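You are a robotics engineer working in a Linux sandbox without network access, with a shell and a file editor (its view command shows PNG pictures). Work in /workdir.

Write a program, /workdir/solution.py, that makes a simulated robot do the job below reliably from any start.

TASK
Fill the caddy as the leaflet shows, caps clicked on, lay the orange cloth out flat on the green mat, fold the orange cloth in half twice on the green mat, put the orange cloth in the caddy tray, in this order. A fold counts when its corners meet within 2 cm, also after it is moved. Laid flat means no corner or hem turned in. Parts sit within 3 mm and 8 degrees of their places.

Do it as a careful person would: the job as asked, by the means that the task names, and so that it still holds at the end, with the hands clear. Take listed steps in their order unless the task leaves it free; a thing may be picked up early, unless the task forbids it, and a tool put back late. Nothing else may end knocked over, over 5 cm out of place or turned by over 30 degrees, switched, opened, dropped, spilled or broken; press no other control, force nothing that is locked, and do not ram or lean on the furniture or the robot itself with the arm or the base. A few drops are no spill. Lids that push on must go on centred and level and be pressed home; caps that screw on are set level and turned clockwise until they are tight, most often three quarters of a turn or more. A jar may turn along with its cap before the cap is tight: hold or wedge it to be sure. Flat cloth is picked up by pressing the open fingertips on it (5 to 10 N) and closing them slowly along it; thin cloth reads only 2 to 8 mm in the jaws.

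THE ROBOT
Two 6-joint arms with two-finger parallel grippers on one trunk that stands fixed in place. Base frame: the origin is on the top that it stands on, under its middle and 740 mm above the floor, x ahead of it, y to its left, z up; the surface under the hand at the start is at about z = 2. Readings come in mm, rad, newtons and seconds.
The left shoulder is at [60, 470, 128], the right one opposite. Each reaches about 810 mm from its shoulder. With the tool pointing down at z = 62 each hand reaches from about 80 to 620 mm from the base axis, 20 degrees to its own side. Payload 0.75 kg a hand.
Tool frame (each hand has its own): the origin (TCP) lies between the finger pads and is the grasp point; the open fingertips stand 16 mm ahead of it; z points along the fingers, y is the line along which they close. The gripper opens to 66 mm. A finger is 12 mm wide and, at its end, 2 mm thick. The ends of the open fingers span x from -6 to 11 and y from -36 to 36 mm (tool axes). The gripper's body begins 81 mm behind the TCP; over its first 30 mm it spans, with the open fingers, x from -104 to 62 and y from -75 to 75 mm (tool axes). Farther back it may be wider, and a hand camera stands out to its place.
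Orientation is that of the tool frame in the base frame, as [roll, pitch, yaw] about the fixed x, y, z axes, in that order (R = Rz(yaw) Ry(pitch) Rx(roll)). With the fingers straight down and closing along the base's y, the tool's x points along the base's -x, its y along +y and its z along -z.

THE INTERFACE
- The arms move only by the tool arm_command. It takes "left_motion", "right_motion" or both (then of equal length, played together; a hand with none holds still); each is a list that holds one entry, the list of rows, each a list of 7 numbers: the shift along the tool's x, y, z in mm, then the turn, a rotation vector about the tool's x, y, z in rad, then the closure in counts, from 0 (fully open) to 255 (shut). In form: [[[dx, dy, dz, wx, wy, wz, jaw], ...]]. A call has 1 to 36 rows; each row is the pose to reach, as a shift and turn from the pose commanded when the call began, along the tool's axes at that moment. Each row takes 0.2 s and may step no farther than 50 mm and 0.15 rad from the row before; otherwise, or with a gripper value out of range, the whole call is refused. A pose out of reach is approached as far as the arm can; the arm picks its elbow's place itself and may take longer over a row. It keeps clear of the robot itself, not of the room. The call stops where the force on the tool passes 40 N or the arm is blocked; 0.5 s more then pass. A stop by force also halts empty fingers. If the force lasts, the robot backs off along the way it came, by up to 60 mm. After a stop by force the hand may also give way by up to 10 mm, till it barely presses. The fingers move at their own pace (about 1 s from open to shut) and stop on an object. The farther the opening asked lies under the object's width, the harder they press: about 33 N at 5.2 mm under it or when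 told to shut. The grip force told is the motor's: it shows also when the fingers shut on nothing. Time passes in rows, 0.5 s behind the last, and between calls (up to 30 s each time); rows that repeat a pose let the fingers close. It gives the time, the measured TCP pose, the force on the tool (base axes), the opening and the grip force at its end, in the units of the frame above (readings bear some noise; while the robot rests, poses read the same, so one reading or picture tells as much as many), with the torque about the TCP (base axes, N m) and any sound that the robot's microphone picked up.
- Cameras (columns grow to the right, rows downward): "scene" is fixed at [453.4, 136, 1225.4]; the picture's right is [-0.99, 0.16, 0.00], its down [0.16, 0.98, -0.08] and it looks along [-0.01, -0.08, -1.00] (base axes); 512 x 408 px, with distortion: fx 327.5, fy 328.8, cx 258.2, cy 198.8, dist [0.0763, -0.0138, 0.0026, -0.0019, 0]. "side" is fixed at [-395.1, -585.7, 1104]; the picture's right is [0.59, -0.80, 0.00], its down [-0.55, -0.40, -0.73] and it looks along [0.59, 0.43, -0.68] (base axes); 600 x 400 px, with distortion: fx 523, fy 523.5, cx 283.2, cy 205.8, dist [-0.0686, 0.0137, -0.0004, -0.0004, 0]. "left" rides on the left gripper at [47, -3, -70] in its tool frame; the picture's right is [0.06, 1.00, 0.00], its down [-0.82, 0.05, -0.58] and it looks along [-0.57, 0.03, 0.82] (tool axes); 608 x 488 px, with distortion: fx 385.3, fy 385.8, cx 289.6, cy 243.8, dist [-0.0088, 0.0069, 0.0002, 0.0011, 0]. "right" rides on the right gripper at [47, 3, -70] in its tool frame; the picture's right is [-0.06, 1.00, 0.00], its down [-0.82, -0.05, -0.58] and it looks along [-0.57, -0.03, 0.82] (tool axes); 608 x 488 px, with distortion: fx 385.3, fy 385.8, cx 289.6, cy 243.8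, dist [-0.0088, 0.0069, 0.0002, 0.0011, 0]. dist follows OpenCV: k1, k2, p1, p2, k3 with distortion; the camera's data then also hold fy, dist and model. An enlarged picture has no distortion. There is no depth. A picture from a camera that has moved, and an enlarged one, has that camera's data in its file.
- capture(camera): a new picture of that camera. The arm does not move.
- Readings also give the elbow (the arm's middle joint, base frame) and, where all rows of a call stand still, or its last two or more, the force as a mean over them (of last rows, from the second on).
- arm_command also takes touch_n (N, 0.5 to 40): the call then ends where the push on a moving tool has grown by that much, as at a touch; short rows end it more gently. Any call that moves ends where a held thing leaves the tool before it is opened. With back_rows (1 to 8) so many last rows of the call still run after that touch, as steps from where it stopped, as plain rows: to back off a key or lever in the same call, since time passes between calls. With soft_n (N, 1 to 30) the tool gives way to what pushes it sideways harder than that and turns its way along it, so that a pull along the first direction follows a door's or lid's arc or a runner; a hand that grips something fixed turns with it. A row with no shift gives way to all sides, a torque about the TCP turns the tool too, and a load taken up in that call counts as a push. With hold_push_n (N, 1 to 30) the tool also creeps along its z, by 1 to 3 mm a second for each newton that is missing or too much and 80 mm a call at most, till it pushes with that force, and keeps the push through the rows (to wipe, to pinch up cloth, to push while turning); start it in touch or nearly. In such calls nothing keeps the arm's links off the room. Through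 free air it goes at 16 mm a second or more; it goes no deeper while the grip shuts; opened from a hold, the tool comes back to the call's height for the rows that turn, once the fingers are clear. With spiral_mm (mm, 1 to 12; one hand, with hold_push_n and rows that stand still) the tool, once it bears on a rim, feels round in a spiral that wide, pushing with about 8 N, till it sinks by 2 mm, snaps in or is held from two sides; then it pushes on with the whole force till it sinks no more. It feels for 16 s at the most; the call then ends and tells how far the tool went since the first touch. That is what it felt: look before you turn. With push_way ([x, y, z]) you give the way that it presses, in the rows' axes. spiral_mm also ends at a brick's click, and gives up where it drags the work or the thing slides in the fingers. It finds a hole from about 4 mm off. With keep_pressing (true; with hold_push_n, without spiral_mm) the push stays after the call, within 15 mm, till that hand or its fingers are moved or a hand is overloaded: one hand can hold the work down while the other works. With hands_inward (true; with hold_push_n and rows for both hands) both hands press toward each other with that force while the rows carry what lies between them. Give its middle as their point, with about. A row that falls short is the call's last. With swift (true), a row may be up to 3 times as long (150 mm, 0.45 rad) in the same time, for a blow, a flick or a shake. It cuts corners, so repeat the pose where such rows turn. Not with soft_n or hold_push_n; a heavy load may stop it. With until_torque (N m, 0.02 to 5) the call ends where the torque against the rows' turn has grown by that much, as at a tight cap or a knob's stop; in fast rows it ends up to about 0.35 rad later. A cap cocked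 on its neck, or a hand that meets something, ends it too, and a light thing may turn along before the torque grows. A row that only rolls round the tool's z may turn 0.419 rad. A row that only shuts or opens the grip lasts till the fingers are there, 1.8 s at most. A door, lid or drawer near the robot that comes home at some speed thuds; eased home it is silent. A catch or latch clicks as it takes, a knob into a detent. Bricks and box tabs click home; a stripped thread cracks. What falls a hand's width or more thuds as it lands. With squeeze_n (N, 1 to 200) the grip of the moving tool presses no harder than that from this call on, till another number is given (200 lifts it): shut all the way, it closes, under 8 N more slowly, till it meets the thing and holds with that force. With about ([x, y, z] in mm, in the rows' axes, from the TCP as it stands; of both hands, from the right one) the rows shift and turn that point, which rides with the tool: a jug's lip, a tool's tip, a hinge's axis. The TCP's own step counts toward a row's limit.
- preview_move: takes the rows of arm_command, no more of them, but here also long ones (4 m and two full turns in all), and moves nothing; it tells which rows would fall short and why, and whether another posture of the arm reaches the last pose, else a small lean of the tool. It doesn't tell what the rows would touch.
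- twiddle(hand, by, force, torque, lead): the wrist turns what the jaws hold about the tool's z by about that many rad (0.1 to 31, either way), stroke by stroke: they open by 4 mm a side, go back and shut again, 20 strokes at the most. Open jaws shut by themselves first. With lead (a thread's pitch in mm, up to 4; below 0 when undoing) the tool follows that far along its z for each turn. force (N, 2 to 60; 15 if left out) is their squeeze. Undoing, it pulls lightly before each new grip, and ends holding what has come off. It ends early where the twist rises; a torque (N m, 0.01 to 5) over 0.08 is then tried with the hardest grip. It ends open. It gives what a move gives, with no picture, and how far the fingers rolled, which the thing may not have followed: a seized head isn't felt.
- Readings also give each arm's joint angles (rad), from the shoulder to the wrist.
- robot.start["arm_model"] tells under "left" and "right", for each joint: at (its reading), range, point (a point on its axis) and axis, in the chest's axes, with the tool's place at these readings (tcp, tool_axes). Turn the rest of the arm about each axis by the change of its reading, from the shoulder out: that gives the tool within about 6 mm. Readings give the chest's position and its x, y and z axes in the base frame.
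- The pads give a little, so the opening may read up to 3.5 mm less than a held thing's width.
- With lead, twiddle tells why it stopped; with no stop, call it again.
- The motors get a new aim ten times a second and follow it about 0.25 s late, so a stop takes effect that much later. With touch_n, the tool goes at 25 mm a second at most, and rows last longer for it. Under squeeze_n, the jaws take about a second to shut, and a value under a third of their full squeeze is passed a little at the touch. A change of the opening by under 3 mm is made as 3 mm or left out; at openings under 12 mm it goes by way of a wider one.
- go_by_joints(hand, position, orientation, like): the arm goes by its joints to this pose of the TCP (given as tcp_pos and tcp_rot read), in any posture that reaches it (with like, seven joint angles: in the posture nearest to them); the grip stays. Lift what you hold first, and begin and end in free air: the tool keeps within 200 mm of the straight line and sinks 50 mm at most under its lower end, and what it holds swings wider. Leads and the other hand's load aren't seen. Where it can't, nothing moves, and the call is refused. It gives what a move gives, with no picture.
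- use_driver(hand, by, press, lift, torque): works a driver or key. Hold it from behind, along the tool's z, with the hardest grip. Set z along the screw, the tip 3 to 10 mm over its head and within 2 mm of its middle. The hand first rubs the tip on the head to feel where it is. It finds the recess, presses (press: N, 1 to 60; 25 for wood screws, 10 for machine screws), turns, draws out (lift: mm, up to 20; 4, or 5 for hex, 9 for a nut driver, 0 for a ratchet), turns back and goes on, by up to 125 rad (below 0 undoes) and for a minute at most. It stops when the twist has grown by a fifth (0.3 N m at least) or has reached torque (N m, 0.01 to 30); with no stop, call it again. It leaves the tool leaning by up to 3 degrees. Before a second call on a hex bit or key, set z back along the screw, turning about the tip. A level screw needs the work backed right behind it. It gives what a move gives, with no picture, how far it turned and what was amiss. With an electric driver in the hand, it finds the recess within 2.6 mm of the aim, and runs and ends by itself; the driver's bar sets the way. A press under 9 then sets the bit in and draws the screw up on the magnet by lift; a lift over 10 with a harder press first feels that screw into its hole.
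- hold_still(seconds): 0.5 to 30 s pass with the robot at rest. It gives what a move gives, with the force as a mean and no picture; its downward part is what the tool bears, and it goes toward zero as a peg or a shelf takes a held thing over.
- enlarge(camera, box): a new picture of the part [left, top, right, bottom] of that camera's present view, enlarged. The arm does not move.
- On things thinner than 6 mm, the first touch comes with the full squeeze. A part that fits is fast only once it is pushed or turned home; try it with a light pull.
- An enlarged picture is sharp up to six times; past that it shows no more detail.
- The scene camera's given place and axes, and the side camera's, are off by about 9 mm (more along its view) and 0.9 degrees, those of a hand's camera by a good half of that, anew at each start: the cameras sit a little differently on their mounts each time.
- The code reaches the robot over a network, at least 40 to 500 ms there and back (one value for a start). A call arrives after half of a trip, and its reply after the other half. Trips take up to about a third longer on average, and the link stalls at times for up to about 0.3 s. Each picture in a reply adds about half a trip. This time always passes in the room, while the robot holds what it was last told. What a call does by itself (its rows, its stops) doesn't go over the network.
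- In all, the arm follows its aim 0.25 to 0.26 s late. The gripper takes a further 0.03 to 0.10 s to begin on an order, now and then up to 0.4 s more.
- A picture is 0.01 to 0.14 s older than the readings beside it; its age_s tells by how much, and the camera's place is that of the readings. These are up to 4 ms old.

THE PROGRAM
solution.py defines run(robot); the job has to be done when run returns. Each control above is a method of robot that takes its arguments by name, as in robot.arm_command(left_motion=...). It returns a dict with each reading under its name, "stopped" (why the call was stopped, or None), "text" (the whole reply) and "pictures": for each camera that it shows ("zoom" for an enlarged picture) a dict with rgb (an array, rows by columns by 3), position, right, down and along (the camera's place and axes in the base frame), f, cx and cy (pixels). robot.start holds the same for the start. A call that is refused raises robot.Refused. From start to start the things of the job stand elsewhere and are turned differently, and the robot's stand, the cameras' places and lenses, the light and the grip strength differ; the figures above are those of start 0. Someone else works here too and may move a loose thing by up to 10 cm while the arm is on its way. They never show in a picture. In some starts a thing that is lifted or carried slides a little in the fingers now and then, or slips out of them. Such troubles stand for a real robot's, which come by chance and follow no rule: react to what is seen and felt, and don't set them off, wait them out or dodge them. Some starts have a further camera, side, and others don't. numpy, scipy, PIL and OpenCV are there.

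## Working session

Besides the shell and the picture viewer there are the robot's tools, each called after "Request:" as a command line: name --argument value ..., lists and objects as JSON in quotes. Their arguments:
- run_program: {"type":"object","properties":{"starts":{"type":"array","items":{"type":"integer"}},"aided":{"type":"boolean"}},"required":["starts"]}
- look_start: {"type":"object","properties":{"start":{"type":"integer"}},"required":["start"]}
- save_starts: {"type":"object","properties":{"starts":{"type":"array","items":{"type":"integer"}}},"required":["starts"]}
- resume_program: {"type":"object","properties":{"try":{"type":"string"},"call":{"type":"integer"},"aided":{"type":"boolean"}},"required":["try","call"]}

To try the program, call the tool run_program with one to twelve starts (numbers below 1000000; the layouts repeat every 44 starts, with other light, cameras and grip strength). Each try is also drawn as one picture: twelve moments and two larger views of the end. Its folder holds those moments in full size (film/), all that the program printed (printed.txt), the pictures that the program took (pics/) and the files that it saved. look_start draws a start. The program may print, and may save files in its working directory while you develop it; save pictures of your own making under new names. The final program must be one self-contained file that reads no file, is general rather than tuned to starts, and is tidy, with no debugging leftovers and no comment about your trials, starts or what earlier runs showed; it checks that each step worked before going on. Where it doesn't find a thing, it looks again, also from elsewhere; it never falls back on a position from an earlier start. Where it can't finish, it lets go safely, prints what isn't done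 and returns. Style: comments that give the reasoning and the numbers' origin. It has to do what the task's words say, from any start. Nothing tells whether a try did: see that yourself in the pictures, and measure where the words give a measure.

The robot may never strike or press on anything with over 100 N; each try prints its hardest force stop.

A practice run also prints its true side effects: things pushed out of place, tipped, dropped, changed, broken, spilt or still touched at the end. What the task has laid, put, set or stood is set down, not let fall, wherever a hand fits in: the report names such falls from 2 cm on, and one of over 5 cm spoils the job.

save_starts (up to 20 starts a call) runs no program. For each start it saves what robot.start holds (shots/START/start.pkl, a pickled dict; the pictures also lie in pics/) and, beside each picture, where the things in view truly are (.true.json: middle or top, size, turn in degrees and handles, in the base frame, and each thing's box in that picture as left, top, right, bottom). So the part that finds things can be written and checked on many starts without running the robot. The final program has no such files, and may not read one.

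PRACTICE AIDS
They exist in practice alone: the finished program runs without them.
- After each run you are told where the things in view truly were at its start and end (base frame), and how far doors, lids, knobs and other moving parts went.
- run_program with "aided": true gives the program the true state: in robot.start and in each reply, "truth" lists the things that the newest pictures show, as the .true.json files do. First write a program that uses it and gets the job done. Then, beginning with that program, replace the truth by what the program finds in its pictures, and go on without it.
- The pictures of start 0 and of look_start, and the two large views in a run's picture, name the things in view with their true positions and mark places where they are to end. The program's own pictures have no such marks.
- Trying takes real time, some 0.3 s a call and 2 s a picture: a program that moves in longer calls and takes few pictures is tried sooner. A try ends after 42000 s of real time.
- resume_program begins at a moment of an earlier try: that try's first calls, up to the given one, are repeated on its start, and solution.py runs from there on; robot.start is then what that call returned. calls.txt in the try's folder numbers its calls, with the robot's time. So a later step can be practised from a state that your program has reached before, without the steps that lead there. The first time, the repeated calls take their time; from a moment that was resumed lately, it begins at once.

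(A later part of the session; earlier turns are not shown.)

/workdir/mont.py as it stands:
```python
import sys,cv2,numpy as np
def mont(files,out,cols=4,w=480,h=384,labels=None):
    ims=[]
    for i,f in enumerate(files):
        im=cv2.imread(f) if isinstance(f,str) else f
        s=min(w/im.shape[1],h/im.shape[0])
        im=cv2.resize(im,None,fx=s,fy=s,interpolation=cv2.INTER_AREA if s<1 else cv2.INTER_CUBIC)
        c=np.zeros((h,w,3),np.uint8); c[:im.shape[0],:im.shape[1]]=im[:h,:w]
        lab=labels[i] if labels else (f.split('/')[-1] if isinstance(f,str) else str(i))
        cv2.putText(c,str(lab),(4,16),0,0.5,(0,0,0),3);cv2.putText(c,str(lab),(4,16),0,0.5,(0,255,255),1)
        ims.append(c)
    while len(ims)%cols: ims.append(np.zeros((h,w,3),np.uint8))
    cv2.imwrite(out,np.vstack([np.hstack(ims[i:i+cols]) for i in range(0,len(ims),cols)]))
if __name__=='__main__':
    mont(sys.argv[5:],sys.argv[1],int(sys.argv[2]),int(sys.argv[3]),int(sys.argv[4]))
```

```bash
cd /workdir && cat src/b_sight.py
```

```text
# ---------------------------------------------------------------------------
# Seeing: colours, the mat and the caddy as landmarks, and the arms' calibration on them.
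# ---------------------------------------------------------------------------

# Sizes as measured in pictures.  The caddy's own x runs from its tray to its row of wells.
MAT_HALF, MAT_TOP = np.array([175.0, 210.0]), 2.0
CADDY_HALF, CADDY_TOP, CADDY_FLOOR = np.array([131.0, 100.0]), 24.0, 4.0
TRAY_MIDDLE, TRAY_HALF = np.array([-31.0, 0.0, CADDY_FLOOR]), 96.0
WELLS = {1: (96.0, 68.0, 15.6), 2: (96.0, 14.0, 19.6), 3: (96.0, -34.0, 7.6), 4: (96.0, -72.0, 9.6)}
# The corner of each open fingertip that is nearest to the camera, in the tool's axes.
TIP_CORNERS = np.array([[8.0, -33.3, 16.0], [8.0, 33.3, 16.0]])
BRIGHTER, LESS_GREEN, LESS_SLATE = range(3)


def hsv(rgb):
    """Hue in degrees, saturation from 0 to 1 and value from 0 to 255, with the grain smoothed."""
    planes = cv2.cvtColor(cv2.GaussianBlur(rgb.astype(np.float32), (0, 0), 0.7), cv2.COLOR_RGB2HSV)
    return planes[..., 0], planes[..., 1], planes[..., 2]


def orange(rgb):
    hue, saturation, value = hsv(rgb)
    return (hue > 14) & (hue < 42) & (saturation > 0.45) & (value > 22)


def green(rgb):
    hue, saturation, value = hsv(rgb)
    return (hue > 105) & (hue < 168) & (saturation > 0.24) & (value > 45)


def foreign(rgb):
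    """Whatever is bright but neither the mat's green nor the blue of table and caddy."""
    hue, saturation, value = hsv(rgb)
    odd = (value > 75) & ((hue < 100) | (hue > 250) | (saturation < 0.09))
    return cv2.morphologyEx(odd.astype(np.uint8), cv2.MORPH_OPEN, np.ones((3, 3))) > 0


def grown(mask, pixels):
    return cv2.dilate(mask.astype(np.uint8), np.ones((2 * pixels + 1,) * 2, np.uint8)) > 0


def robot_mask(rgb):
    """The robot's fingers and links: near black, and reaching in from the picture's border."""
    smooth = cv2.GaussianBlur(rgb.astype(np.float32), (0, 0), 1.0)
    dark = (smooth.max(2) < 62) & (np.abs(smooth[..., 2] - smooth[..., 0]) < 12)
    labels = cv2.connectedComponents(cv2.morphologyEx(dark.astype(np.uint8), cv2.MORPH_OPEN, np.ones((7, 7))))[1]
    border = np.r_[labels[0], labels[-1], labels[:, 0], labels[:, -1]]
    return np.isin(labels, border[border > 0])


def straight_edge(first, last, outward, cue):
    """Rows of point, direction, outward normal and cue, one for every 6 mm of an edge."""
    first, last = np.array(first, float), np.array(last, float)
    count = int(length(last - first) / 6)
    points = first + (last - first) * ((np.arange(count) + 0.5) / count)[:, None]
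    return np.c_[points, np.tile(np.r_[unit(last - first), outward, cue], (count, 1))]


def round_edge(centre, radius, cue):
    outward = np.array([level(angle) for angle in np.linspace(0, 2 * np.pi, 28, endpoint=False)])
    return np.c_[centre + radius * outward, np.cross(Z, outward), outward, np.full(len(outward), cue)]


def sides(centre, half, inset):
    """A rectangle's sides, less its rounded corners, as (first, last, outward)."""
    for out, along in ((X, Y), (-X, Y), (Y, X), (-Y, X)):
        middle = centre + out * (np.abs(out[:2]) @ half)
        reach = along * (along[:2] @ half - inset)
        yield middle - reach, middle + reach, out


class Landmark:
    """A thing of known shape that lies on the table at place = (x, y, turn)."""

    def __init__(self, place):
        self.place = np.array(place, float)
        self.loose = 0.2

    @property
    def spread(self):
        """How far its true place may be from `place`."""
        return self.loose * np.array([1, 1, 1 / 200])

    @property
    def axes(self):
        return turn(Z * self.place[2])

    def world(self, points, place=None):
        place = self.place if place is None else place
        return np.asarray(points, float) @ turn(Z * place[2]).T + at_height(place, 0)

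    def world_edges(self, rows, place=None):
        return np.c_[self.world(rows[:, :3], place), rows[:, 3:6] @ self.axes.T, rows[:, 6:9] @ self.axes.T, rows[:, 9]]

    def own(self, points):
        return (np.asarray(points, float) - at_height(self.place, 0)) @ self.axes

    @staticmethod
    def outline(eye, half, top, cue):
        """Seen from outside, a side's outline is its foot; from inside, its top."""
        edges = []
        for first, last, out in sides(np.zeros(3), half, 12):
            rise = Z * top * ((eye - first) @ out < 0)
            edges.append(straight_edge(first + rise, last + rise, out, cue))
        return edges


class Mat(Landmark):
    def __init__(self, place, caddy):
        super().__init__(place)
        self.caddy = caddy

    def edges(self, eye):
        rows = np.vstack(self.outline(self.own(eye), MAT_HALF, MAT_TOP, LESS_GREEN))
        # The caddy hides an edge whose line of sight passes below its top.
        points = self.world(rows[:, :3])
        passing = self.caddy.own(points + (eye - points) * CADDY_TOP / eye[2])
        return rows[np.any(np.abs(passing[:, :2]) > CADDY_HALF + 3 + self.loose, 1)]


class Caddy(Landmark):
    def __init__(self, place):
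        super().__init__(place)
        self.empty = set(WELLS)

    def well(self, number):
        return self.world(at_height(WELLS[number], CADDY_TOP))

    def edges(self, eye):
        eye = self.own(eye)
        # The side next to the mat is left out: the mat's far stronger edge would be taken for it.
        edges = self.outline(eye, CADDY_HALF, CADDY_TOP, LESS_SLATE)[:3]
        edges += [round_edge(at_height(WELLS[n], CADDY_TOP), WELLS[n][2], BRIGHTER) for n in sorted(self.empty)]
        # A rim of the tray shows only against its own wall, which lies in shade.
        edges += [straight_edge(first, last, out, BRIGHTER)
                  for first, last, out in sides(at_height(TRAY_MIDDLE, CADDY_TOP), np.full(2, TRAY_HALF), 6)
                  if (eye - first) @ out < -17]
        return np.vstack(edges)


def cue_images(rgb):
    """One image for each kind of edge, each rising outward across such an edge by about 0.3."""
    r, g, b = np.moveaxis(cv2.GaussianBlur(rgb.astype(np.float32), (0, 0), 1.0), 2, 0)
    return np.array([(r + g + b) / 330, (b - g) / 60, (2 * g - r - b) / 60])


def edge_normals(camera, rows):
    pixels = camera.project(rows[:, :3])
    along = unit(camera.project(rows[:, :3] + 0.5 * rows[:, 3:6]) - pixels)
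    normals = along[:, ::-1] * [-1, 1]
    outward = camera.project(rows[:, :3] + 0.5 * rows[:, 6:9]) - pixels
    return pixels, normals * np.sign((outward * normals).sum(1))[:, None]


def find_edges(camera, cues, hidden, rows, reach):
    """For each edge row the steepest rise of its cue within `reach` pixels across it."""
    pixels, normals = edge_normals(camera, rows)
    steps = np.arange(-reach - 1, reach + 1.01, 0.5)
    spots = pixels[:, None] + steps[:, None] * normals[:, None]
    profiles = np.choose(rows[:, 9:10].astype(int), [sample(cue, spots) for cue in cues])
    covered = sample(hidden.astype(np.uint8), spots, 0)[:, 1:-1] > 0
    rises, steps = (profiles[:, 2:] - profiles[:, :-2]) * ~covered, steps[1:-1]
    best = np.argmax(np.sqrt(np.maximum(rises, 0)) * (1 - 0.5 * (steps / reach) ** 2), 1).clip(1, len(steps) - 2)
    before, peak, after = (rises[np.arange(len(best)), best + k] for k in (-1, 0, 1))
    shift = steps[best] + 0.5 * np.clip(0.5 * (before - after) / np.minimum(before - 2 * peak + after, -1e-6), -1, 1)
    shown = camera.sees(rows[:, :3]) & ~covered[:, len(steps) // 2]
    return shown, shown & (peak > 0.015) & (np.abs(shift) < reach - 0.5), pixels + shift[:, None] * normals, normals


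def best_turn(camera, cues, hidden, rows, span):
    """The turn of the camera, up to `span` about each axis, that lays the edges best on the picture."""
    slopes = np.array([[cv2.GaussianBlur(cv2.Sobel(cue, cv2.CV_32F, *d) * ~hidden, (0, 0), 3.0)
                        for d in ((1, 0), (0, 1))] for cue in cues])
    rows = rows[camera.sees(rows[:, :3], -60)][::2]
    if len(rows) == 0:
        return np.zeros(3)
    normals = edge_normals(camera, rows)[1]
    pans = np.arange(-span, span + 1e-6, 0.013)
    turns = np.array([(a, b, c) for a in pans for b in pans for c in np.arange(-span, span + 1e-6, 0.035)])
    turns[:, 2] -= turns[:, 2].mean()
    turned = np.einsum("tij,pi->tpj", Rotation.from_rotvec(turns).as_matrix(),
                       (rows[:, :3] - camera.position) @ camera.axes)
    pixels = camera.placed(np.zeros(3), np.eye(3)).project(turned).round().astype(int)
    inside = np.all((pixels >= 0) & (pixels < hidden.shape[::-1]), -1)
    column, row = np.moveaxis(pixels * inside[..., None], -1, 0)
    cue = rows[:, 9].astype(int)
    rise = slopes[cue, 0, row, column] * normals[:, 0] + slopes[cue, 1, row, column] * normals[:, 1]
    return camera.axes @ turns[np.argmax((rise.clip(-0.15, 0.15) * inside).sum(1))]


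def slopes(function, values, steps):
    """The function's derivatives by each of its values, as columns."""
    base = function(values)
    return np.array([(function(values + step * one) - base) / step for one, step in zip(np.eye(len(values)), steps)]).T


class Sighting:
    """A picture laid on the landmarks' edges, and what that tells of the camera's pose and their places.

    The camera may be turned by `span` and shifted by `slack` from where it is thought to be.
    """

    def __init__(self, camera, landmarks, span, slack):
        cues = cue_images(camera.rgb)
        hidden = grown(robot_mask(camera.rgb) | orange(camera.rgb), 5) | grown(foreign(camera.rgb), 3)
        own = [mark.edges(camera.position) for mark in landmarks]
        spread = np.r_[[slack] * 3, [span + 0.01] * 3, np.ravel([mark.spread for mark in landmarks])]

        def edges(change):
            return np.vstack([mark.world_edges(rows, mark.place + shift)
                              for mark, rows, shift in zip(landmarks, own, change[6:].reshape(-1, 3))])

        def misses(change):
            return ((camera.nudged(change).project(edges(change)[found, :3]) - pixels[found]) * normals[found]).sum(1)

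        change = np.zeros(len(spread))
        if span > 0.015:
            change[3:6] = best_turn(camera, cues, hidden, edges(change), span)
        for reach in (14, 10, 7, 4, 3) if span > 0.015 else (7, 4, 3):
            shown, found, pixels, normals = find_edges(camera.nudged(change), cues, hidden, edges(change), reach)
            # The weak pull toward what was expected settles whatever few edges leave open.
            change = least_squares(lambda c: np.r_[misses(c), c / spread], change, loss="soft_l1",
                                   f_scale=reach / 6, x_scale=spread).x
        found[found] = np.abs(misses(change)) < 1.0
        self.camera, self.change = camera.nudged(change), change
        self.places = np.ravel([mark.place for mark in landmarks]) + change[6:]
        self.count, self.share = found.sum(), found.sum() / max(1, shown.sum())
        self.good = self.count >= 50 and self.share >= 0.7
        self.debug = (edges(change), shown, found, pixels)
        if self.good:
            # The matches are boiled down to a few equations.  Neighbours err together, so each
            # counts as good to a pixel; and the arm's model fits any one pose to 0.3 mm and 1 mrad.
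            rows = np.linalg.qr(np.c_[slopes(misses, change, spread * 1e-3), misses(change)], mode="r")[:-1]
            wobble = rows[:, :6] * np.repeat([0.3, 0.001], 3)
            self.equations = np.linalg.solve(np.linalg.cholesky(np.eye(len(rows)) + wobble @ wobble.T), rows)


def find_tips(arm, pictures):
    """The open fingertips' corners in the picture; the brightest of several views hides the room."""
    image = np.max([cv2.GaussianBlur(rgb[..., 1].astype(np.float32), (0, 0), 0.8) for rgb in pictures], 0)
    lens = arm.lens.placed(*arm.mount)
    tips = []
    for corner, expected in zip(TIP_CORNERS, lens.project(TIP_CORNERS)):
        left, top = expected.round().astype(int) - 65
        window = image[top:top + 130, left:left + 130]
        dark, bright = np.percentile(window, [3, 70])
        labels = cv2.connectedComponents((window < dark + 0.4 * (bright - dark)).astype(np.uint8))[1]
        rows, columns = np.nonzero(labels == np.bincount(labels[-10:].ravel(), minlength=2)[1:].argmax() + 1)
        if len(rows) == 0:
            return None
        best = np.argmax(-np.sign(corner[1]) * columns - rows)
        tips.append([columns[best] + left, rows[best] + top])
    # The tips lie side by side and 66 mm apart, whatever the error of the mount.
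    apart = np.diff(lens.on_plane(tips, TIP_CORNERS[0, 2]), axis=0)[0]
    return np.array(tips, float) if abs(apart[0]) < 2 and abs(apart[1] - 66) < 12 else None


def calibrate(arms, landmarks, loose):
    """Fits the arms' errors to all their sightings, and the landmarks' places within `loose` mm."""
    size = len(ERROR_SPREAD)
    spread = np.r_[np.tile(ERROR_SPREAD, len(arms)), np.tile(loose * np.array([1, 1, 1 / 600]), len(landmarks))]
    expected = np.r_[np.zeros(size * len(arms)), np.ravel([mark.place for mark in landmarks])]
    for _ in range(6):
        places = np.ravel([mark.place for mark in landmarks])
        values = np.r_[np.ravel([arm.errors for arm in arms]), places]
        matrix, misses = [np.diag(1 / spread)], [(values - expected) / spread]
        for k, arm in enumerate(arms):
            for q, seen in arm.sightings:
                position, axes = arm.eye(arm.truly(q))
                miss = seen.equations @ np.r_[position - seen.camera.position, turn_of(axes @ seen.camera.axes.T),
                                              places - seen.places, 1]
                rows = np.zeros((len(miss), len(values)))
                rows[:, k * size:(k + 1) * size] = seen.equations[:, :6] @ arm.eye_slopes(q)
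                rows[:, -len(places):] = seen.equations[:, 6:-1]
                # A picture that disagrees with the others has locked on wrong edges: it counts less.
                weight = 1 / np.sqrt(1 + miss @ miss / 30)
                matrix.append(weight * rows)
                misses.append(weight * miss)
            if arm.tips is not None:
                def tip_misses(errors):
                    return (arm.lens.placed(*arm.true_mount(errors)).project(TIP_CORNERS) - arm.tips).ravel() / 2

                rows = np.zeros((4, len(values)))
                rows[:, k * size:(k + 1) * size] = slopes(tip_misses, arm.errors, ERROR_SPREAD * 1e-3)
                matrix.append(rows)
                misses.append(tip_misses(arm.errors))
        values = values - spread * np.linalg.lstsq(np.vstack(matrix) * spread, np.concatenate(misses), rcond=None)[0]
        for k, arm in enumerate(arms):
            arm.errors = values[k * size:(k + 1) * size]
        for mark, place in zip(landmarks, values[-len(places):].reshape(-1, 3)):
            mark.place = place


def plan_view(camera, image, place, half, cell, z):
    """An image as it lies on the plane at height z around a place; rows go along its x."""
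    x, y = (np.arange(-h, h + cell / 2, cell) for h in half)
    points = Landmark(place).world(np.stack(np.broadcast_arrays(x[:, None], y[None], z), -1))
    return sample(image.astype(np.float32), camera.project(points)) * camera.sees(points, 0), points


def find_rectangle(camera, evidence, half, z):
    """The place on the table where a rectangle of this size covers the most evidence, and its mean."""
    best = (-1.0, None)
    for angle in np.arange(-0.2, 0.201, 0.02):
        view, points = plan_view(camera, evidence, (400, 0, angle), (400, 700), 3.0, z)
        inner = cv2.blur(view, tuple(int(h * 2 / 3) for h in half[::-1]), borderType=cv2.BORDER_CONSTANT)
        cell = np.unravel_index(np.argmax(inner), inner.shape)
        if inner[cell] > best[0]:
            best = (inner[cell], np.r_[points[cell][:2], angle])
    return best


def blue(rgb):
    """The table or the caddy."""
    hue, saturation, value = hsv(rgb)
    return (hue > 185) & (hue < 245) & (saturation > 0.08) & (value > 40)


def find_mat(camera, caddy):
    share, place = find_rectangle(camera, 1.0 * green(camera.rgb) - blue(camera.rgb), MAT_HALF, MAT_TOP)
    return Mat(place, caddy) if share > 0.1 else None


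def find_caddy(camera):
    """The caddy is a darker, redder blue than the table."""
    hue, _, value = hsv(camera.rgb)
    bluish = blue(camera.rgb) & ~grown(robot_mask(camera.rgb), 2)
    if bluish.sum() < 500:
        return None
    slate = bluish & (hue > 211) & (value < 0.75 * np.percentile(value[bluish], 85))
    share, place = find_rectangle(camera, 2.0 * slate - bluish - green(camera.rgb), CADDY_HALF, CADDY_TOP / 2)
    return Caddy(place) if share > 0.3 else None
```

```bash
cd /workdir && cat src/c_rig.py
```

```text
# ---------------------------------------------------------------------------
# The robot as a whole: moving its arms to true poses, and looking.
# ---------------------------------------------------------------------------

ROW_TIME, ROWS_A_CALL = 0.2, 36
SHUT, FULL_WIDTH = 255, 66.0
# Views of a point from which an arm's errors can be told apart, as
# (heading away from the arm's own, lean, spin, distance).
CALIBRATION_VIEWS = [(0, 0.0, 0, 400), (0.45, 0.35, 0.3, 280), (0, 0.0, 0.9, 260), (0, 0.55, 0, 270),
                     (-0.45, 0.3, -0.3, 250), (0, 0.0, -0.9, 260)]


def jaw_for(width):
    return int(round(np.clip(SHUT * (1 - width / FULL_WIDTH), 0, SHUT)))


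class Rig:
    def __init__(self, robot):
        self.robot = robot
        self.left, self.right = Arm("left", robot.start), Arm("right", robot.start)
        self.arms = (self.left, self.right)
        self.fixed_cameras = [name for name in ("scene", "side") if name in robot.start["pictures"]]
        self.caddy = self.mat = None
        self.surveyed = False

    @property
    def landmarks(self):
        return [self.caddy, self.mat]

    def rows_for(self, arm, poses):
        """What the joints have to read at each of these true poses."""
        plan = [arm.joints_for(pose) for pose in poses]
        if any(q is None for q in plan):
            raise Setback("the %s hand cannot reach %s" % (arm.name, poses[-1][0].round()))
        return plan

    def move(self, paths, speed=190.0, turning=0.55, jaws=None, rest=0, free=True, **options):
        """Takes each arm's tool through its list of true poses along straight lines, in step.

        Speed is in mm/s and turning in rad/s.  `free` says that nothing pushes on the tools, so
        that where they end tells of the joints' friction.
        """
        corners = {arm: [arm.target or arm.pose] + list(path) for arm, path in paths.items()}
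        poses = {arm: [] for arm in paths}
        for k in range(len(next(iter(paths.values())))):
            seconds = max(max(length(c[k + 1][0] - c[k][0]) / speed,
                              length(turn_of(c[k][1].T @ c[k + 1][1])) / turning) for c in corners.values())
            count = max(1, int(np.ceil(seconds / ROW_TIME)))
            for arm, c in corners.items():
                poses[arm] += [between(c[k], c[k + 1], (n + 1) / count) for n in range(count)]
        plans = {arm: self.rows_for(arm, poses[arm] + poses[arm][-1:] * rest) for arm in paths}
        for arm, path in paths.items():
            arm.target = path[-1]
        return self.play(plans, jaws, free, **options)

    def swing(self, goals, jaws=None):
        """Takes each arm to a true pose by turning its joints evenly, which no wrist can snag on."""
        ends = {arm: self.rows_for(arm, [pose])[0] for arm, pose in goals.items()}
        count = 1 + int(max(np.abs(q - arm.q).max() for arm, q in ends.items()) / 0.12)
        for arm, pose in goals.items():
            arm.target = pose
        return self.play({arm: list(np.linspace(arm.q, q, count + 1)[1:]) for arm, q in ends.items()}, jaws)

    def play(self, plans, jaws=None, free=True, **options):
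        """Sends each arm through its list of joint readings; returns the last reply."""
        before = {arm: arm.q for arm in plans}
        for arm, jaw in (jaws or {}).items():
            arm.jaw = jaw
        steps = {arm: [(arm.forward(arm.q), arm.aim)] + [(arm.forward(q), arm.command_for(q)) for q in plan]
                 for arm, plan in plans.items()}
        rows = {arm: [] for arm in plans}
        for k in range(1, len(next(iter(steps.values())))):
            # A row may step 50 mm and 0.15 rad at the most; a longer one is cut up.
            count = 1 + int(max(max(length(s[k][1][0] - s[k - 1][1][0]) / 48,
                                    length(turn_of(s[k - 1][1][1].T @ s[k][1][1])) / 0.135) for s in steps.values()))
            for arm, s in steps.items():
                rows[arm] += [tuple(between(a, b, (n + 1) / count) for a, b in zip(s[k - 1], s[k]))
                              for n in range(count)]
        first, total = 0, len(next(iter(rows.values())))
        while first < total:
            # Beyond 1.4 rad from a call's start, rotation vectors step farther than their turns do.
            last = first + 1
            while last < min(total, first + ROWS_A_CALL) and all(
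                    length(turn_of(arm.aim[1].T @ rows[arm][last][1][1])) < 1.4 for arm in rows):
                last += 1
            reply = self.send({arm: rows[arm][first:last] for arm in rows}, **options)
            first = total if reply["stopped"] else last
        for arm in plans:
            if free and not reply["stopped"]:
                arm.learn(before[arm])
        return reply

    def send(self, rows, gradually=False, **options):
        """One call.  Rows are (reading expected, pose commanded) for each arm.

        The fingers are told their new opening at once, or gradually over the rows.
        """
        motions = {}
        for arm, steps in rows.items():
            position, axes = arm.aim
            jaws = np.linspace(jaw_for(arm.width) if gradually else arm.jaw, arm.jaw, len(steps) + 1)[1:]
            # Under 12 mm the gripper doesn't follow small steps, so the last of the way is one step.
            jaws[jaws > jaw_for(13)] = arm.jaw if arm.jaw > jaw_for(13) else jaw_for(13)
            motions[arm.name + "_motion"] = [[
                [*map(float, axes.T @ (aim[0] - position)), *map(float, turn_of(axes.T @ aim[1])), int(round(jaw))]
                for (_, aim), jaw in zip(steps, jaws)]]
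        reply = self.robot.arm_command(**motions, **options)
        if "hand out of reach" in reply["text"] and not reply["stopped"]:
            reply["stopped"] = "out of reach"
        for arm in self.arms:
            arm.read(reply)
        for arm, steps in rows.items():
            expected, arm.aim = steps[-1]
            if "is now the measured one" in (reply["stopped"] or "") and "touch_n" not in options:
                arm.aim = arm.reading
            elif reply["stopped"]:
                # The robot has put the command where the tool got to, which only the readings tell.
                expected, aim = min(steps, key=lambda step: length(step[0][0] - arm.reading[0])
                                    + 100 * length(turn_of(step[0][1].T @ arm.reading[1])))
                arm.aim = (aim[0] + arm.reading[0] - expected[0], aim[1])
            elif "hold_push_n" in options:
                ahead = arm.aim[1] @ options.get("push_way", Z)
                arm.aim = (arm.aim[0] + ahead * (ahead @ (arm.reading[0] - expected[0])), arm.aim[1])
            else:
                continue
            arm.goal, arm.target, arm.aim_known = arm.q, None, False
        if reply["stopped"] and "touch_n" not in options and "spiral_mm" not in options:
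            raise Setback("a move was stopped: " + reply["stopped"])
        return reply

    def stay(self, jaws, rows=1, **options):
        """Works the fingers and leaves the commanded poses as they are."""
        for arm, jaw in jaws.items():
            arm.jaw = jaw
        return self.send({arm: [(arm.reading, arm.aim)] * rows for arm in jaws}, **options)

    def settle(self, arms, within=1.5, tries=3):
        """Repeats the last pose until the tools stand that near to it."""
        for _ in range(tries):
            off = [arm for arm in arms if length(arm.pose[0] - arm.target[0]) > within]
            if not off:
                return
            for arm in off:
                arm.goal = arm.q
            self.move({arm: [arm.target] for arm in off})

    def picture(self, arm):
        """A picture from the hand's camera, with the pose that the camera truly has."""
        camera = Camera(self.robot.capture(camera=arm.name)["pictures"][arm.name])
        arm.read_camera(camera)
        return camera.placed(*arm.eye(arm.pose))

    def learn_from(self, arm, camera):
        """Refines the arm's errors by the landmarks in its newest picture, and places that anew."""
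        span, slack = (0.14, 15) if not arm.sightings else (0.05, 8) if len(arm.sightings) < 4 else (0.012, 3)
        seen = Sighting(camera, self.landmarks, span, slack)
        if seen.good:
            arm.sightings.append((arm.q, seen))
            calibrate(self.arms, self.landmarks, 0.01 if self.surveyed else 100)
        return camera.placed(*arm.eye(arm.pose))

    def look(self, arm):
        return self.learn_from(arm, self.picture(arm))

    def view_of(self, arm, point, aside=0.0, lean=0.0, spin=0.0, distance=300.0, high=0.2):
        """The tool's pose that shows the point `high` rad above the picture's middle, clear of the fingers."""
        axes = tool_axes(arm.heading(point) + aside, lean, spin)
        sight = axes @ arm.mount[1] @ unit([0, -np.tan(high), 1])
        return np.asarray(point) - distance * sight - axes @ arm.mount[0], axes

    def home(self, arm):
        """A pose above the table in front of the arm's shoulder, out of the other arm's way."""
        inward = -np.sign(arm.shoulder[1])
        return at_height(arm.shoulder + 250 * level(0.3 * inward), 280), tool_axes(0.3 * inward)

    def fix_aim(self, arm):
        """Makes the commanded pose known: rows go from it, and go_by_joints alone sets it outright."""
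        arm.goal = arm.q
        aim = arm.command_for(arm.q)
        try:
            reply = self.robot.go_by_joints(hand=arm.name, position=aim[0].tolist(),
                                            orientation=Rotation.from_matrix(aim[1]).as_euler("xyz").tolist(),
                                            like=np.insert(arm.q * arm.signs, 2, 0).tolist())
        except self.robot.Refused:
            return
        arm.read(reply)
        arm.aim, arm.aim_known, arm.goal, arm.target = aim, not reply["stopped"], arm.q, None

    def rise(self, arms, height=240):
        """Lifts the hands straight up, as near to this height as they can."""
        paths = {}
        for arm in arms:
            place, axes = arm.pose
            poses = [(at_height(place, max(place[2], z)), axes) for z in np.arange(height, 0, -20)]
            paths[arm] = [next((pose for pose in poses if arm.reaches(pose)), arm.pose)]
            arm.target = None
        self.move(paths, free=False)

    def go_home(self, arms):
        self.rise(arms)
        for arm in arms:
            self.fix_aim(arm)
        self.swing({arm: self.home(arm) for arm in arms})

    def find_station(self, rough):
        """Finds caddy and mat with the left hand's camera.  The caddy so found anchors the frame."""
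        for view in CALIBRATION_VIEWS:
            self.swing({self.left: self.view_of(self.left, at_height(rough.place, 10) - 30 * Y, *view[:3], 400)})
            camera = self.picture(self.left)
            self.caddy = find_caddy(camera)
            seen = self.caddy and Sighting(camera, [self.caddy], 0.1, 25)
            self.mat = seen and seen.good and find_mat(seen.camera, self.caddy)
            if self.mat:
                self.mat.loose = 8.0
                self.learn_from(self.left, camera)
                return
        raise Trouble("the caddy and the mat were not found")

    def survey(self):
        """Finds the mat and the caddy, and calibrates both arms on them."""
        self.go_home(self.arms)
        for name in self.fixed_cameras:
            rough = find_caddy(Camera(self.robot.capture(camera=name)["pictures"][name]))
            if rough:
                break
        else:
            raise Trouble("no fixed camera shows the caddy")
        self.find_station(rough)
        for arm in self.arms:
            # The caddy has the most edges; where it is out of reach, the arm's side of the mat serves.
            middle = self.mat.world([0, np.sign(arm.shoulder[1]) * 130, 0])
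            point = self.caddy.world([90, -50, 10]) if arm is self.left else self.mat.world([60, 90, 0])
            pictures = []
            for view in CALIBRATION_VIEWS[arm is self.left:]:
                poses = [self.view_of(arm, target, *view) for target in (point, middle)]
                self.swing({arm: poses[0] if arm.reaches(poses[0], 0.6) else poses[1]})
                pictures.append(self.look(arm).rgb)
            # The last view is of the mat alone, against which the black fingertips stand out.
            self.swing({arm: self.view_of(arm, middle, 0, 0.15, 0, 300)})
            camera = self.picture(arm)
            arm.tips = find_tips(arm, pictures + [camera.rgb])
            self.learn_from(arm, camera)
            if len(arm.sightings) < 4 or arm.tips is None:
                raise Trouble("the %s hand's camera could not be calibrated" % arm.name)
            self.swing({arm: self.home(arm)})
            self.mat.loose = 0.5
        self.surveyed = True
```

```bash
cd /workdir && cat src/d_parts.py; cat pv.py
```

```text
# ---------------------------------------------------------------------------
# The caddy's parts: their shapes, the room around them, and how a hand can get at them.
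# ---------------------------------------------------------------------------

TIP = np.array([3.0, 0.0, 16.0])  # midway between the fingertips' ends, in the tool's axes
CRUISE = 118.0  # above the tallest thing among the parts, the capped spray in its well


OTHER, WHITE, TEAL, PURPLE, YELLOW, RED, BLUE, BLACK = range(1, 9)


def ramp(values, low, high):
    return np.clip((values - low) / (high - low), 0, 1)


def likeness(colours, paint):
    """From 0 to 1, how well these colours suit a paint.  The ranges allow for shade and colour casts."""
    hue, saturation, value = np.moveaxis(cv2.cvtColor(colours.astype(np.float32), cv2.COLOR_RGB2HSV), -1, 0)
    if paint == WHITE:
        return ramp(colours[..., 0] / (colours[..., 2] + 1), 0.82, 0.94) * ramp(saturation, 0.3, 0.2) * ramp(value, 55, 85)
    if paint == BLACK:
        return ramp(value, 78, 52) * ramp(np.abs(colours[..., 2] - colours[..., 0]), 20, 9)
    if paint <= OTHER:
        return 0 * hue
    middle, half, vivid = {TEAL: (178, 17, 0.5), PURPLE: (274, 26, 0.33), YELLOW: (47, 11, 0.55),
                           RED: (0, 16, 0.45), BLUE: (221, 14, 0.52)}[paint]
    off = np.abs((hue - middle + 180) % 360 - 180)
    return ramp(off, half + 4, half - 4) * ramp(saturation, vivid - 0.1, vivid + 0.1) * ramp(value, 14, 28)


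class Part:
    """A round thing that stands on `foot`.  The fingertips reach down to `grip` above that.

    Its profile is a list of (height, radius, paint from there to the next), measured in close views.
    """

    def __init__(self, name, profile, grip, well=None, on=None, seat=None):
        self.name, self.profile, self.grip = name, np.array(profile, float), grip
        self.height, self.radius = self.profile[:, :2].max(0)
        self.well, self.on, self.seat = well, on, seat
        self.foot, self.axis = None, Z

    def around(self, heights, radii, angles, pose=None):
        """Points at these heights, radii and angles, and the level way outward at each."""
        foot, axis = pose or (self.foot, self.axis)
        first = unit(np.cross(axis, X if abs(axis[0]) < 0.9 else Y))
        out = np.cos(angles)[..., None] * first + np.sin(angles)[..., None] * np.cross(axis, first)
        return foot + np.asarray(heights)[..., None] * axis + np.asarray(radii)[..., None] * out, out

    def skin(self, pose):
        heights = np.linspace(0, self.height, 2 + int(self.height / 20))
        return self.around(heights[:, None], self.radius, np.arange(8) * np.pi / 4, pose)[0].reshape(-1, 3)

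    def draw(self, labels, camera, own=True, pose=None):
        """Paints the part into a picture of labels, its farthest rings first."""
        foot, axis = pose or (self.foot, self.axis)
        heights, radii, paints = self.profile.T
        rings = self.around(heights[:, None], radii[:, None], np.linspace(0, 2 * np.pi, 32), pose)[0]
        if camera.depth(rings).min() < 10:
            return
        rings, eye = (camera.project(rings) * 16).astype(np.int32), (camera.position - foot) @ axis
        for k in np.argsort(-np.abs((heights[1:] + heights[:-1]) / 2 - eye) - 1e-3 * (radii[1:] + radii[:-1])):
            cv2.fillConvexPoly(labels, cv2.convexHull(np.vstack(rings[k:k + 2])), int(paints[k]) if own else -1, shift=4)


def make_parts():
    """In the leaflet's order.  A cap's seat is the height of its lower rim on its holder."""
    spray = Part("spray", [(0, 15, WHITE), (51, 15, TEAL), (58, 15, WHITE), (61, 15, WHITE), (68, 10.5, OTHER),
                           (68, 10, OTHER), (78, 10, OTHER), (78, 6, WHITE), (89, 6, WHITE), (90, 5, WHITE),
                           (90, 0, 0)], 36, well=1)
    pot = Part("putty pot", [(0, 19, WHITE), (29, 19, PURPLE), (33, 19, WHITE), (35.5, 19, WHITE), (36, 16.3, WHITE),
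                             (42.5, 16.3, WHITE), (43, 14.5, BLUE), (43, 0, 0)], 24, well=2)
    tube = Part("swab tube", [(0, 9, YELLOW), (25, 9, WHITE), (49, 9, YELLOW), (62, 9, YELLOW), (62, 7, YELLOW),
                              (70, 7, OTHER), (70, 0, 0)], 36, well=4)
    brush = Part("brush", [(0, 6.9, RED), (48, 6.9, OTHER), (58, 6.7, OTHER), (58, 6, BLACK), (72, 7.5, BLACK),
                           (78, 6, BLACK), (78, 0, 0)], 32, well=3)
    caps = [Part(name, [(0, radius, paint), (height - 1, radius, paint), (height, radius - 1, paint), (height, 0, 0)],
                 grip, on=holder, seat=seat)
            for name, paint, radius, height, grip, holder, seat in (("teal cap", TEAL, 12.5, 25, 6, spray, 68.5),
                                                                    ("purple cap", PURPLE, 19, 10, 2.5, pot, 36),
                                                                    ("black cap", BLACK, 9.5, 14, 3, tube, 62))]
    return [spray, pot, tube, *caps, brush]


def colours_at(camera, pixels):
    return np.stack([sample(camera.smooth[..., k], pixels) for k in range(3)], -1)


class PartFit:
    """A part's shape laid on a picture.  `spread` is how far foot and axis may be from `pose`, as a matrix.

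    `cover` labels the picture with -1 wherever something else is in front of the part.
    """

    def __init__(self, camera, part, pose, spread, cover, reach=3.0):
        def moved(change):
            change = spread @ change
            return pose[0] + change[:3], turn(change[3:]) @ pose[1]

        def misses(change):
            return ((camera.project(part.around(*marks[found].T, moved(change))[0]) - pixels[found]) * normals[found]).sum(1)

        change, scale = np.zeros(6), camera.focus[0] / camera.depth(pose[0] + pose[1] * part.height / 2)
        for width in np.maximum(2.5, reach * scale * np.array([1, 0.5, 0.25, 0])):
            marks, pixels, normals, found = self.edges(camera, part, moved(change), cover, width)
            if found.sum() < 6:
                break
            # Neighbouring marks err together, so each counts as good to a pixel and a half.
            fit = least_squares(lambda c: np.r_[misses(c) / 1.5, c], change, loss="soft_l1", f_scale=max(0.4, width / 8))
            change = fit.x
        self.pose, self.count = moved(change), 0 if found.sum() < 6 else (np.abs(misses(change)) < 1.2).sum()
        self.share = self.count / max(1, len(marks))
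        self.good = self.count >= 12 and self.share >= 0.45
        self.debug = (marks, pixels, normals, found)

    @staticmethod
    def edges(camera, part, pose, cover, width):
        """Marks (height, radius, angle) on the visible edges, and where the picture has each."""
        labels = np.zeros(cover.shape, np.int32)
        part.draw(labels, camera, pose=pose)
        labels[cover < 0] = -1
        eye, first = camera.position - pose[0], part.around(0, 0, np.array([0, np.pi / 2]), pose)[1]
        toward, far = np.arctan2(*(first @ eye)[::-1]), length(first @ eye)
        step, marks, onward = max(1.0, 2.5 * length(eye) / camera.focus[0]), [], []
        for (low, r0, _), (high, r1, _) in zip(part.profile[:-1], part.profile[1:]):
            for angle in np.linspace(0, 2 * np.pi, int(2 * np.pi * r0 / step), endpoint=False):
                marks.append((low, r0, angle))
                onward.append((low, r0, angle + 0.02))
            slope = (r1 - r0) / max(high - low, 1e-6)
            cosine = (r0 + slope * (eye @ pose[1] - low)) / far
            for z in np.arange(low + step / 2, high, step) if abs(cosine) < 1 else ():
                for angle in toward + np.arccos(cosine) * np.array([-1, 1]):
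                    marks.append((z, r0 + slope * (z - low), angle))
                    onward.append((z + 0.2, r0 + slope * (z + 0.2 - low), angle))
        marks = np.array(marks)
        points = part.around(*marks.T, pose)[0]
        pixels = camera.project(points)
        normals = unit(camera.project(part.around(*np.array(onward).T, pose)[0]) - pixels)[:, ::-1] * [-1, 1]
        back, ahead = (sample(labels, pixels + side * 1.2 * normals, 0) for side in (-1, 1))
        shown = camera.sees(points, 4) & (back != ahead) & (np.minimum(back, ahead) >= 0) & (np.maximum(back, ahead) > OTHER)
        marks, pixels, normals, back, ahead = (values[shown] for values in (marks, pixels, normals, back, ahead))
        if len(marks) == 0:
            return marks, pixels, normals, np.zeros(0, bool)
        # An edge is where one paint gives way to the other, and exactly where the colour changes most.
        steps = np.arange(-width - 1.5, width + 1.51, 0.5)
        colours = colours_at(camera, pixels[:, None] + steps[:, None] * normals[:, None])
        paints = sum(likeness(colours, paint) * (1.0 * (ahead == paint) - (back == paint))[:, None]
                     for paint in np.unique(part.profile[:, 2]))
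        rises = np.maximum(paints[:, 6:] - paints[:, :-6], 0)
        changes = length(colours[:, 2:] - colours[:, :-2])[:, 2:-2]
        steps = steps[3:-3]
        best = np.argmax(rises * np.sqrt(changes) * (1 - 0.5 * (steps / width) ** 2), 1)
        weights = changes ** 3 * (np.abs(steps - steps[best, None]) < 1.6) + 1e-9
        shift = weights @ steps / weights.sum(1)
        return marks, pixels + shift[:, None] * normals, normals, rises[np.arange(len(best)), best] > 0.3


def search_table(camera, part, feet, cover):
    """For each of these feet, how well the picture shows the part standing there, from -1 to 1."""
    heights, radii, paints = part.profile.T
    toward = unit((camera.position - feet) * [1, 1, 0])
    aside, upward = np.cross(Z, toward), unit(np.cross(camera.position - feet, np.cross(Z, toward)))
    maps = {paint: likeness(camera.smooth, paint) for paint in set(paints) - {0, OTHER}}
    seen = np.ones(len(feet), bool)

    def evidence(paint, points):
        pixels = camera.project(points)
        seen[...] &= camera.sees(points, 0)
        return np.where(sample(cover, pixels, 0) < 0, np.nan, sample(maps[paint], pixels, 0))

    scores = {paint: [] for paint in maps}
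    for k in np.nonzero(paints > OTHER)[0]:
        z, r = heights[k:k + 2].mean(), radii[k:k + 2].mean()
        if radii[k + 1] == 0:
            inner = [z * Z + 1.4 * r * way for way in (toward, -toward, aside, -aside)]
        elif heights[k + 1] - heights[k] > 3:
            inner = [h * Z + r * (np.cos(a) * toward + np.sin(a) * aside) for a in (-0.8, 0, 0.8)
                     for h in np.linspace(heights[k], heights[k + 1], 3 + int((heights[k + 1] - heights[k]) / 20))[1:-1]]
        else:
            continue
        scores[paints[k]] += [evidence(paints[k], feet + offset) for offset in inner]
    # Its first paint must end at its foot and its sides, or any large patch of it would do.
    halo = [(radii[0] + 5) * toward] + [side * (radii[0] + 4) * aside + heights[1] / 3 * Z for side in (-1, 1)]
    beyond = np.nan_to_num([evidence(paints[0], feet + offset) for offset in halo]).mean(0)
    means = [np.nansum(values, 0) / np.maximum(np.isfinite(values).sum(0), 0.7 * len(values)) for values in scores.values() if values]
    return ((np.mean(means, 0) + np.min(means, 0)) / 2 - beyond) * seen


def finger_cover(camera, pose, width):
    """A picture of labels with -1 on the hand's own fingers."""
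    cover = np.zeros(camera.rgb.shape[:2], np.int32)
    points = finger_points(width)
    for side in (-1, 1):
        finger = pose[0] + points[(points[:, 1] * side > 0) & (points[:, 2] > -50)] @ pose[1].T
        cv2.fillConvexPoly(cover, cv2.convexHull(camera.project(finger).astype(np.int32)), -1)
    return cover


def box_points(low, high, step=18.0):
    grid = np.meshgrid(*(np.linspace(a, b, 2 + int((b - a) / step)) for a, b in zip(low, high)))
    points = np.stack(grid, -1).reshape(-1, 3)
    return points[np.any((points == low) | (points == high), 1)]


# The gripper's rails, its marker cube and its wrist by the task's text, and its camera's corners.
HAND_BODY = np.vstack([box_points((-35, -75, -111), (35, 75, -81)), box_points((-104, -35, -135), (-35, 35, -81)),
                       box_points((-40, -40, -200), (40, 40, -111), 30),
                       [(x, y, z) for x, z in ((30, -82), (47, -70), (64, -58), (72, -77), (62, -111)) for y in (-22, 0, 22)]])


def finger_points(width):
    """The fingers taper toward their ends: 10 by 2 mm there, 54 by 24 mm at the body."""
    return np.array([(x, side * (width / 2 + out), TIP[2] - back) for back in (0, 8, 16, 28, 42, 60, 80)
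                     for x in np.linspace(-2 - 0.25 * back, 8 + 0.2 * back, 2 + back // 25)
                     for out in (0, min(2.5 + 0.3 * back, 24)) for side in (-1, 1)])


def box_gap(points, low, high):
    beyond = np.maximum(np.asarray(low) - points, points - np.asarray(high))
    return length(np.maximum(beyond, 0)) + np.minimum(beyond.max(-1), 0)


def room_gap(mat, points):
    """How far these points stay from the wall, the leaflet's easel and the phones' rack."""
    own = mat.own(points)
    return min(376 - own[:, 0].max(), box_gap(own, (168, -480, 0), (400, -22, 275)).min(),
               box_gap(own, (50, 588, 0), (140, 1000, 148)).min(), box_gap(own, (140, 588, 0), (400, 1000, 300)).min())


def part_gap(part, points):
    along = (points - part.foot) @ part.axis
    beyond = np.c_[length(points - part.foot - along[:, None] * part.axis) - part.radius,
                   np.abs(along - part.height / 2) - part.height / 2]
    return (length(np.maximum(beyond, 0)) + np.minimum(beyond.max(1), 0)).min()


def tip_pose(tip, axes):
    return np.asarray(tip, float) - axes @ TIP, axes


def grip_pose(part, foot, heading, lean):
    """The pads bear on the two lines down the part's sides, which leaning fingers have to cross."""
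    axes = tool_axes(heading, lean)
    if lean == 0:
        return tip_pose(foot + part.grip * Z, axes)
    # The camera's housing lies 74 mm behind the fingertips and 61 mm aside: it must clear the table.
    low = max(part.grip + 5 * np.sin(lean), 5 + 61 * np.sin(lean) - 74 * np.cos(lean))
    if low > part.height - 3.5:
        return None
    past = np.clip((part.height - 3 - low) / np.cos(lean), 3, 9)
    return tip_pose(foot + low * Z + past * np.sin(lean) * level(heading), axes)


class Bench:
    """Plans for the left hand, the only one that gets at the caddy and all the parts."""

    def __init__(self, rig):
        self.rig, self.arm, self.parts = rig, rig.left, make_parts()

    def gap(self, poses, width, skip, load=None):
        """The least room that the hand, and the points of its load, have at these poses."""
        fingers = finger_points(width)
        own = np.vstack([HAND_BODY, fingers] + ([] if load is None else [load]))
        points = np.array([place + own @ axes.T for place, axes in poses])
        hand = points[:, :len(HAND_BODY) + len(fingers)].reshape(-1, 3)
        every = points.reshape(-1, 3)
        gaps = [room_gap(self.rig.mat, every), 4 + points[:, :len(HAND_BODY), 2].min(),
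                4 + box_gap(self.rig.caddy.own(hand), np.r_[-CADDY_HALF, 0], np.r_[CADDY_HALF, CADDY_TOP]).min()]
        return min(gaps + [part_gap(part, every) for part in self.parts if part.foot is not None and part not in skip])

    def way_in(self, pose, heading, lean, part, foot, skip):
        """Poses from the cruising height down to this one, and the room that they leave."""
        width = min(FULL_WIDTH, 2 * part.radius + 16)
        load = (part.skin((foot, Z)) - pose[0]) @ pose[1]
        best = (-np.inf, None)
        for slant, raised in ((0.8, 0), (0.4, 0), (0.8, 0.5), (0.4, 0.5), (0, 0))[-1 if lean == 0 else 0:]:
            # Far out, the hand has to come up as it draws back, or the wrist would straighten.
            poses = [tip_pose(pose[0] + pose[1] @ TIP + share * (CRUISE - foot[2]) * (Z - slant * np.tan(lean) * level(heading)),
                              turn(np.cross(Z, level(heading)) * raised * lean * share) @ pose[1])
                     for share in np.linspace(1, 0, 7)]
            if all(self.arm.reaches(poses[k], elbow) for k, elbow in ((0, 0.6), (2, 0.5), (4, 0.45), (5, 0.45))):
                best = max(best, (self.gap(poses, width, skip, load), poses), key=lambda way: way[0])
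                if best[0] > 6:
                    break
        return best

    def best_way(self, part, foot, leans, skip, make_pose=None):
        """The way to hold a part at `foot` that leaves room, leans little and strains the arm least."""
        own, best = self.arm.heading(foot), (-np.inf, None)
        for lean in leans:
            if best[0] > 10 - 20 * lean:
                break
            for aside in np.arange(-7, 8) * np.pi / 8 if lean < 0.25 else np.arange(-5, 6) * 0.2:
                pose = make_pose(own + aside) if make_pose else grip_pose(part, foot, own + aside, lean)
                q = pose and self.arm.joints_for(pose)
                if q is None or q[2] < 0.45 or q[4] < 0.25 or np.abs(q[[3, 5]]).max() > 2.7:
                    continue
                gap, poses = self.way_in(pose, own + aside, lean, part, foot, skip)
                worth = min(gap, 10) + 3 * min(gap - 4, 0) - 20 * lean - 0.8 * abs(aside) - 30 * max(0.7 - q[2], 0)
                if worth > best[0]:
                    best = (worth, Way(poses, own + aside, lean, gap))
        return best[1]


class Way:
    def __init__(self, poses, heading, lean, gap):
        self.poses, self.heading, self.lean, self.gap = poses, heading, lean, gap
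from off import *
from mont import mont
def cam(d):
    c=Camera.__new__(Camera); c.__dict__.update(d); c.smooth=cv2.GaussianBlur(c.rgb.astype(np.float32),(0,0),.7); return c
def shots(run): return pickle.load(open(f'/workdir/runs/{run}/shots.pkl','rb'))
def show(c,part,f,cover=None,k=2,box=None):
    im=cv2.resize(c.rgb[...,::-1],None,fx=k,fy=k,interpolation=cv2.INTER_CUBIC); im=np.clip(im*1.3,0,255).astype(np.uint8)
    if cover is not None:
        for ct in cv2.findContours((cover<0).astype(np.uint8),cv2.RETR_LIST,cv2.CHAIN_APPROX_SIMPLE)[0]: cv2.polylines(im,[ct*k],True,(255,255,0),1)
    marks,px,nm,found=f.debug
    if len(marks)==0: return im
    u=c.project(part.around(*marks.T,f.pose)[0]); ms=((u-px)*nm).sum(1)
    for a,m,fo in zip(u,ms,found): cv2.circle(im,tuple(((a+.5)*k*8).astype(int).tolist()),10,(0,255,0) if fo and abs(m)<1.2 else (0,255,255) if fo else (0,0,255),-1,cv2.LINE_AA,3)
    lo=np.maximum(u.min(0)-25,0).astype(int)*k; hi=(u.max(0)+25).astype(int)*k
    return im[lo[1]:hi[1],lo[0]:hi[0]] if box else im
def held(x,P):
    c=cam(x['cam']); p=P[x['part']]; pl,ax=x['pose']; pose=(pl+ax@x['hold'][0],ax@x['hold'][1])
    S=np.zeros((6,6)); S[:3,:3]=ax*[3,1.5,2]; S[3:,3:]=ax*[.02,.05,.001]
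    f=PartFit(c,p,pose,S,np.zeros(c.rgb.shape[:2],int)); return c,p,f
if __name__=='__main__':
    P={p.name:p for p in make_parts()}; ims=[]; res={}
    for s in (0,4,16,21,24,29):
        for x in shots(f'031_start{s}'):
            if x['tag'] in('low','high','held') and x['width']>5:
                c,p,f=held(x,P); pl,ax=x['pose']; d=(f.pose[0]-pl)@ax-x['hold'][0]; t=(f.pose[1]@ax-x['hold'][1])[:2]*57.3
                res.setdefault(p.name,[]).append(np.r_[d,t,f.count,f.share*100])
                if s==4 and x['tag']=='low': ims.append(show(c,p,f,finger_cover(c,x['pose'],x['width']),2,True))
    for n,R in res.items(): R=np.array(R); print(n,len(R),'mean',R.mean(0),'sd',R.std(0),'min share',R[:,-1].min().round())
    mont(ims,'v/m.png',4,480,760)
```

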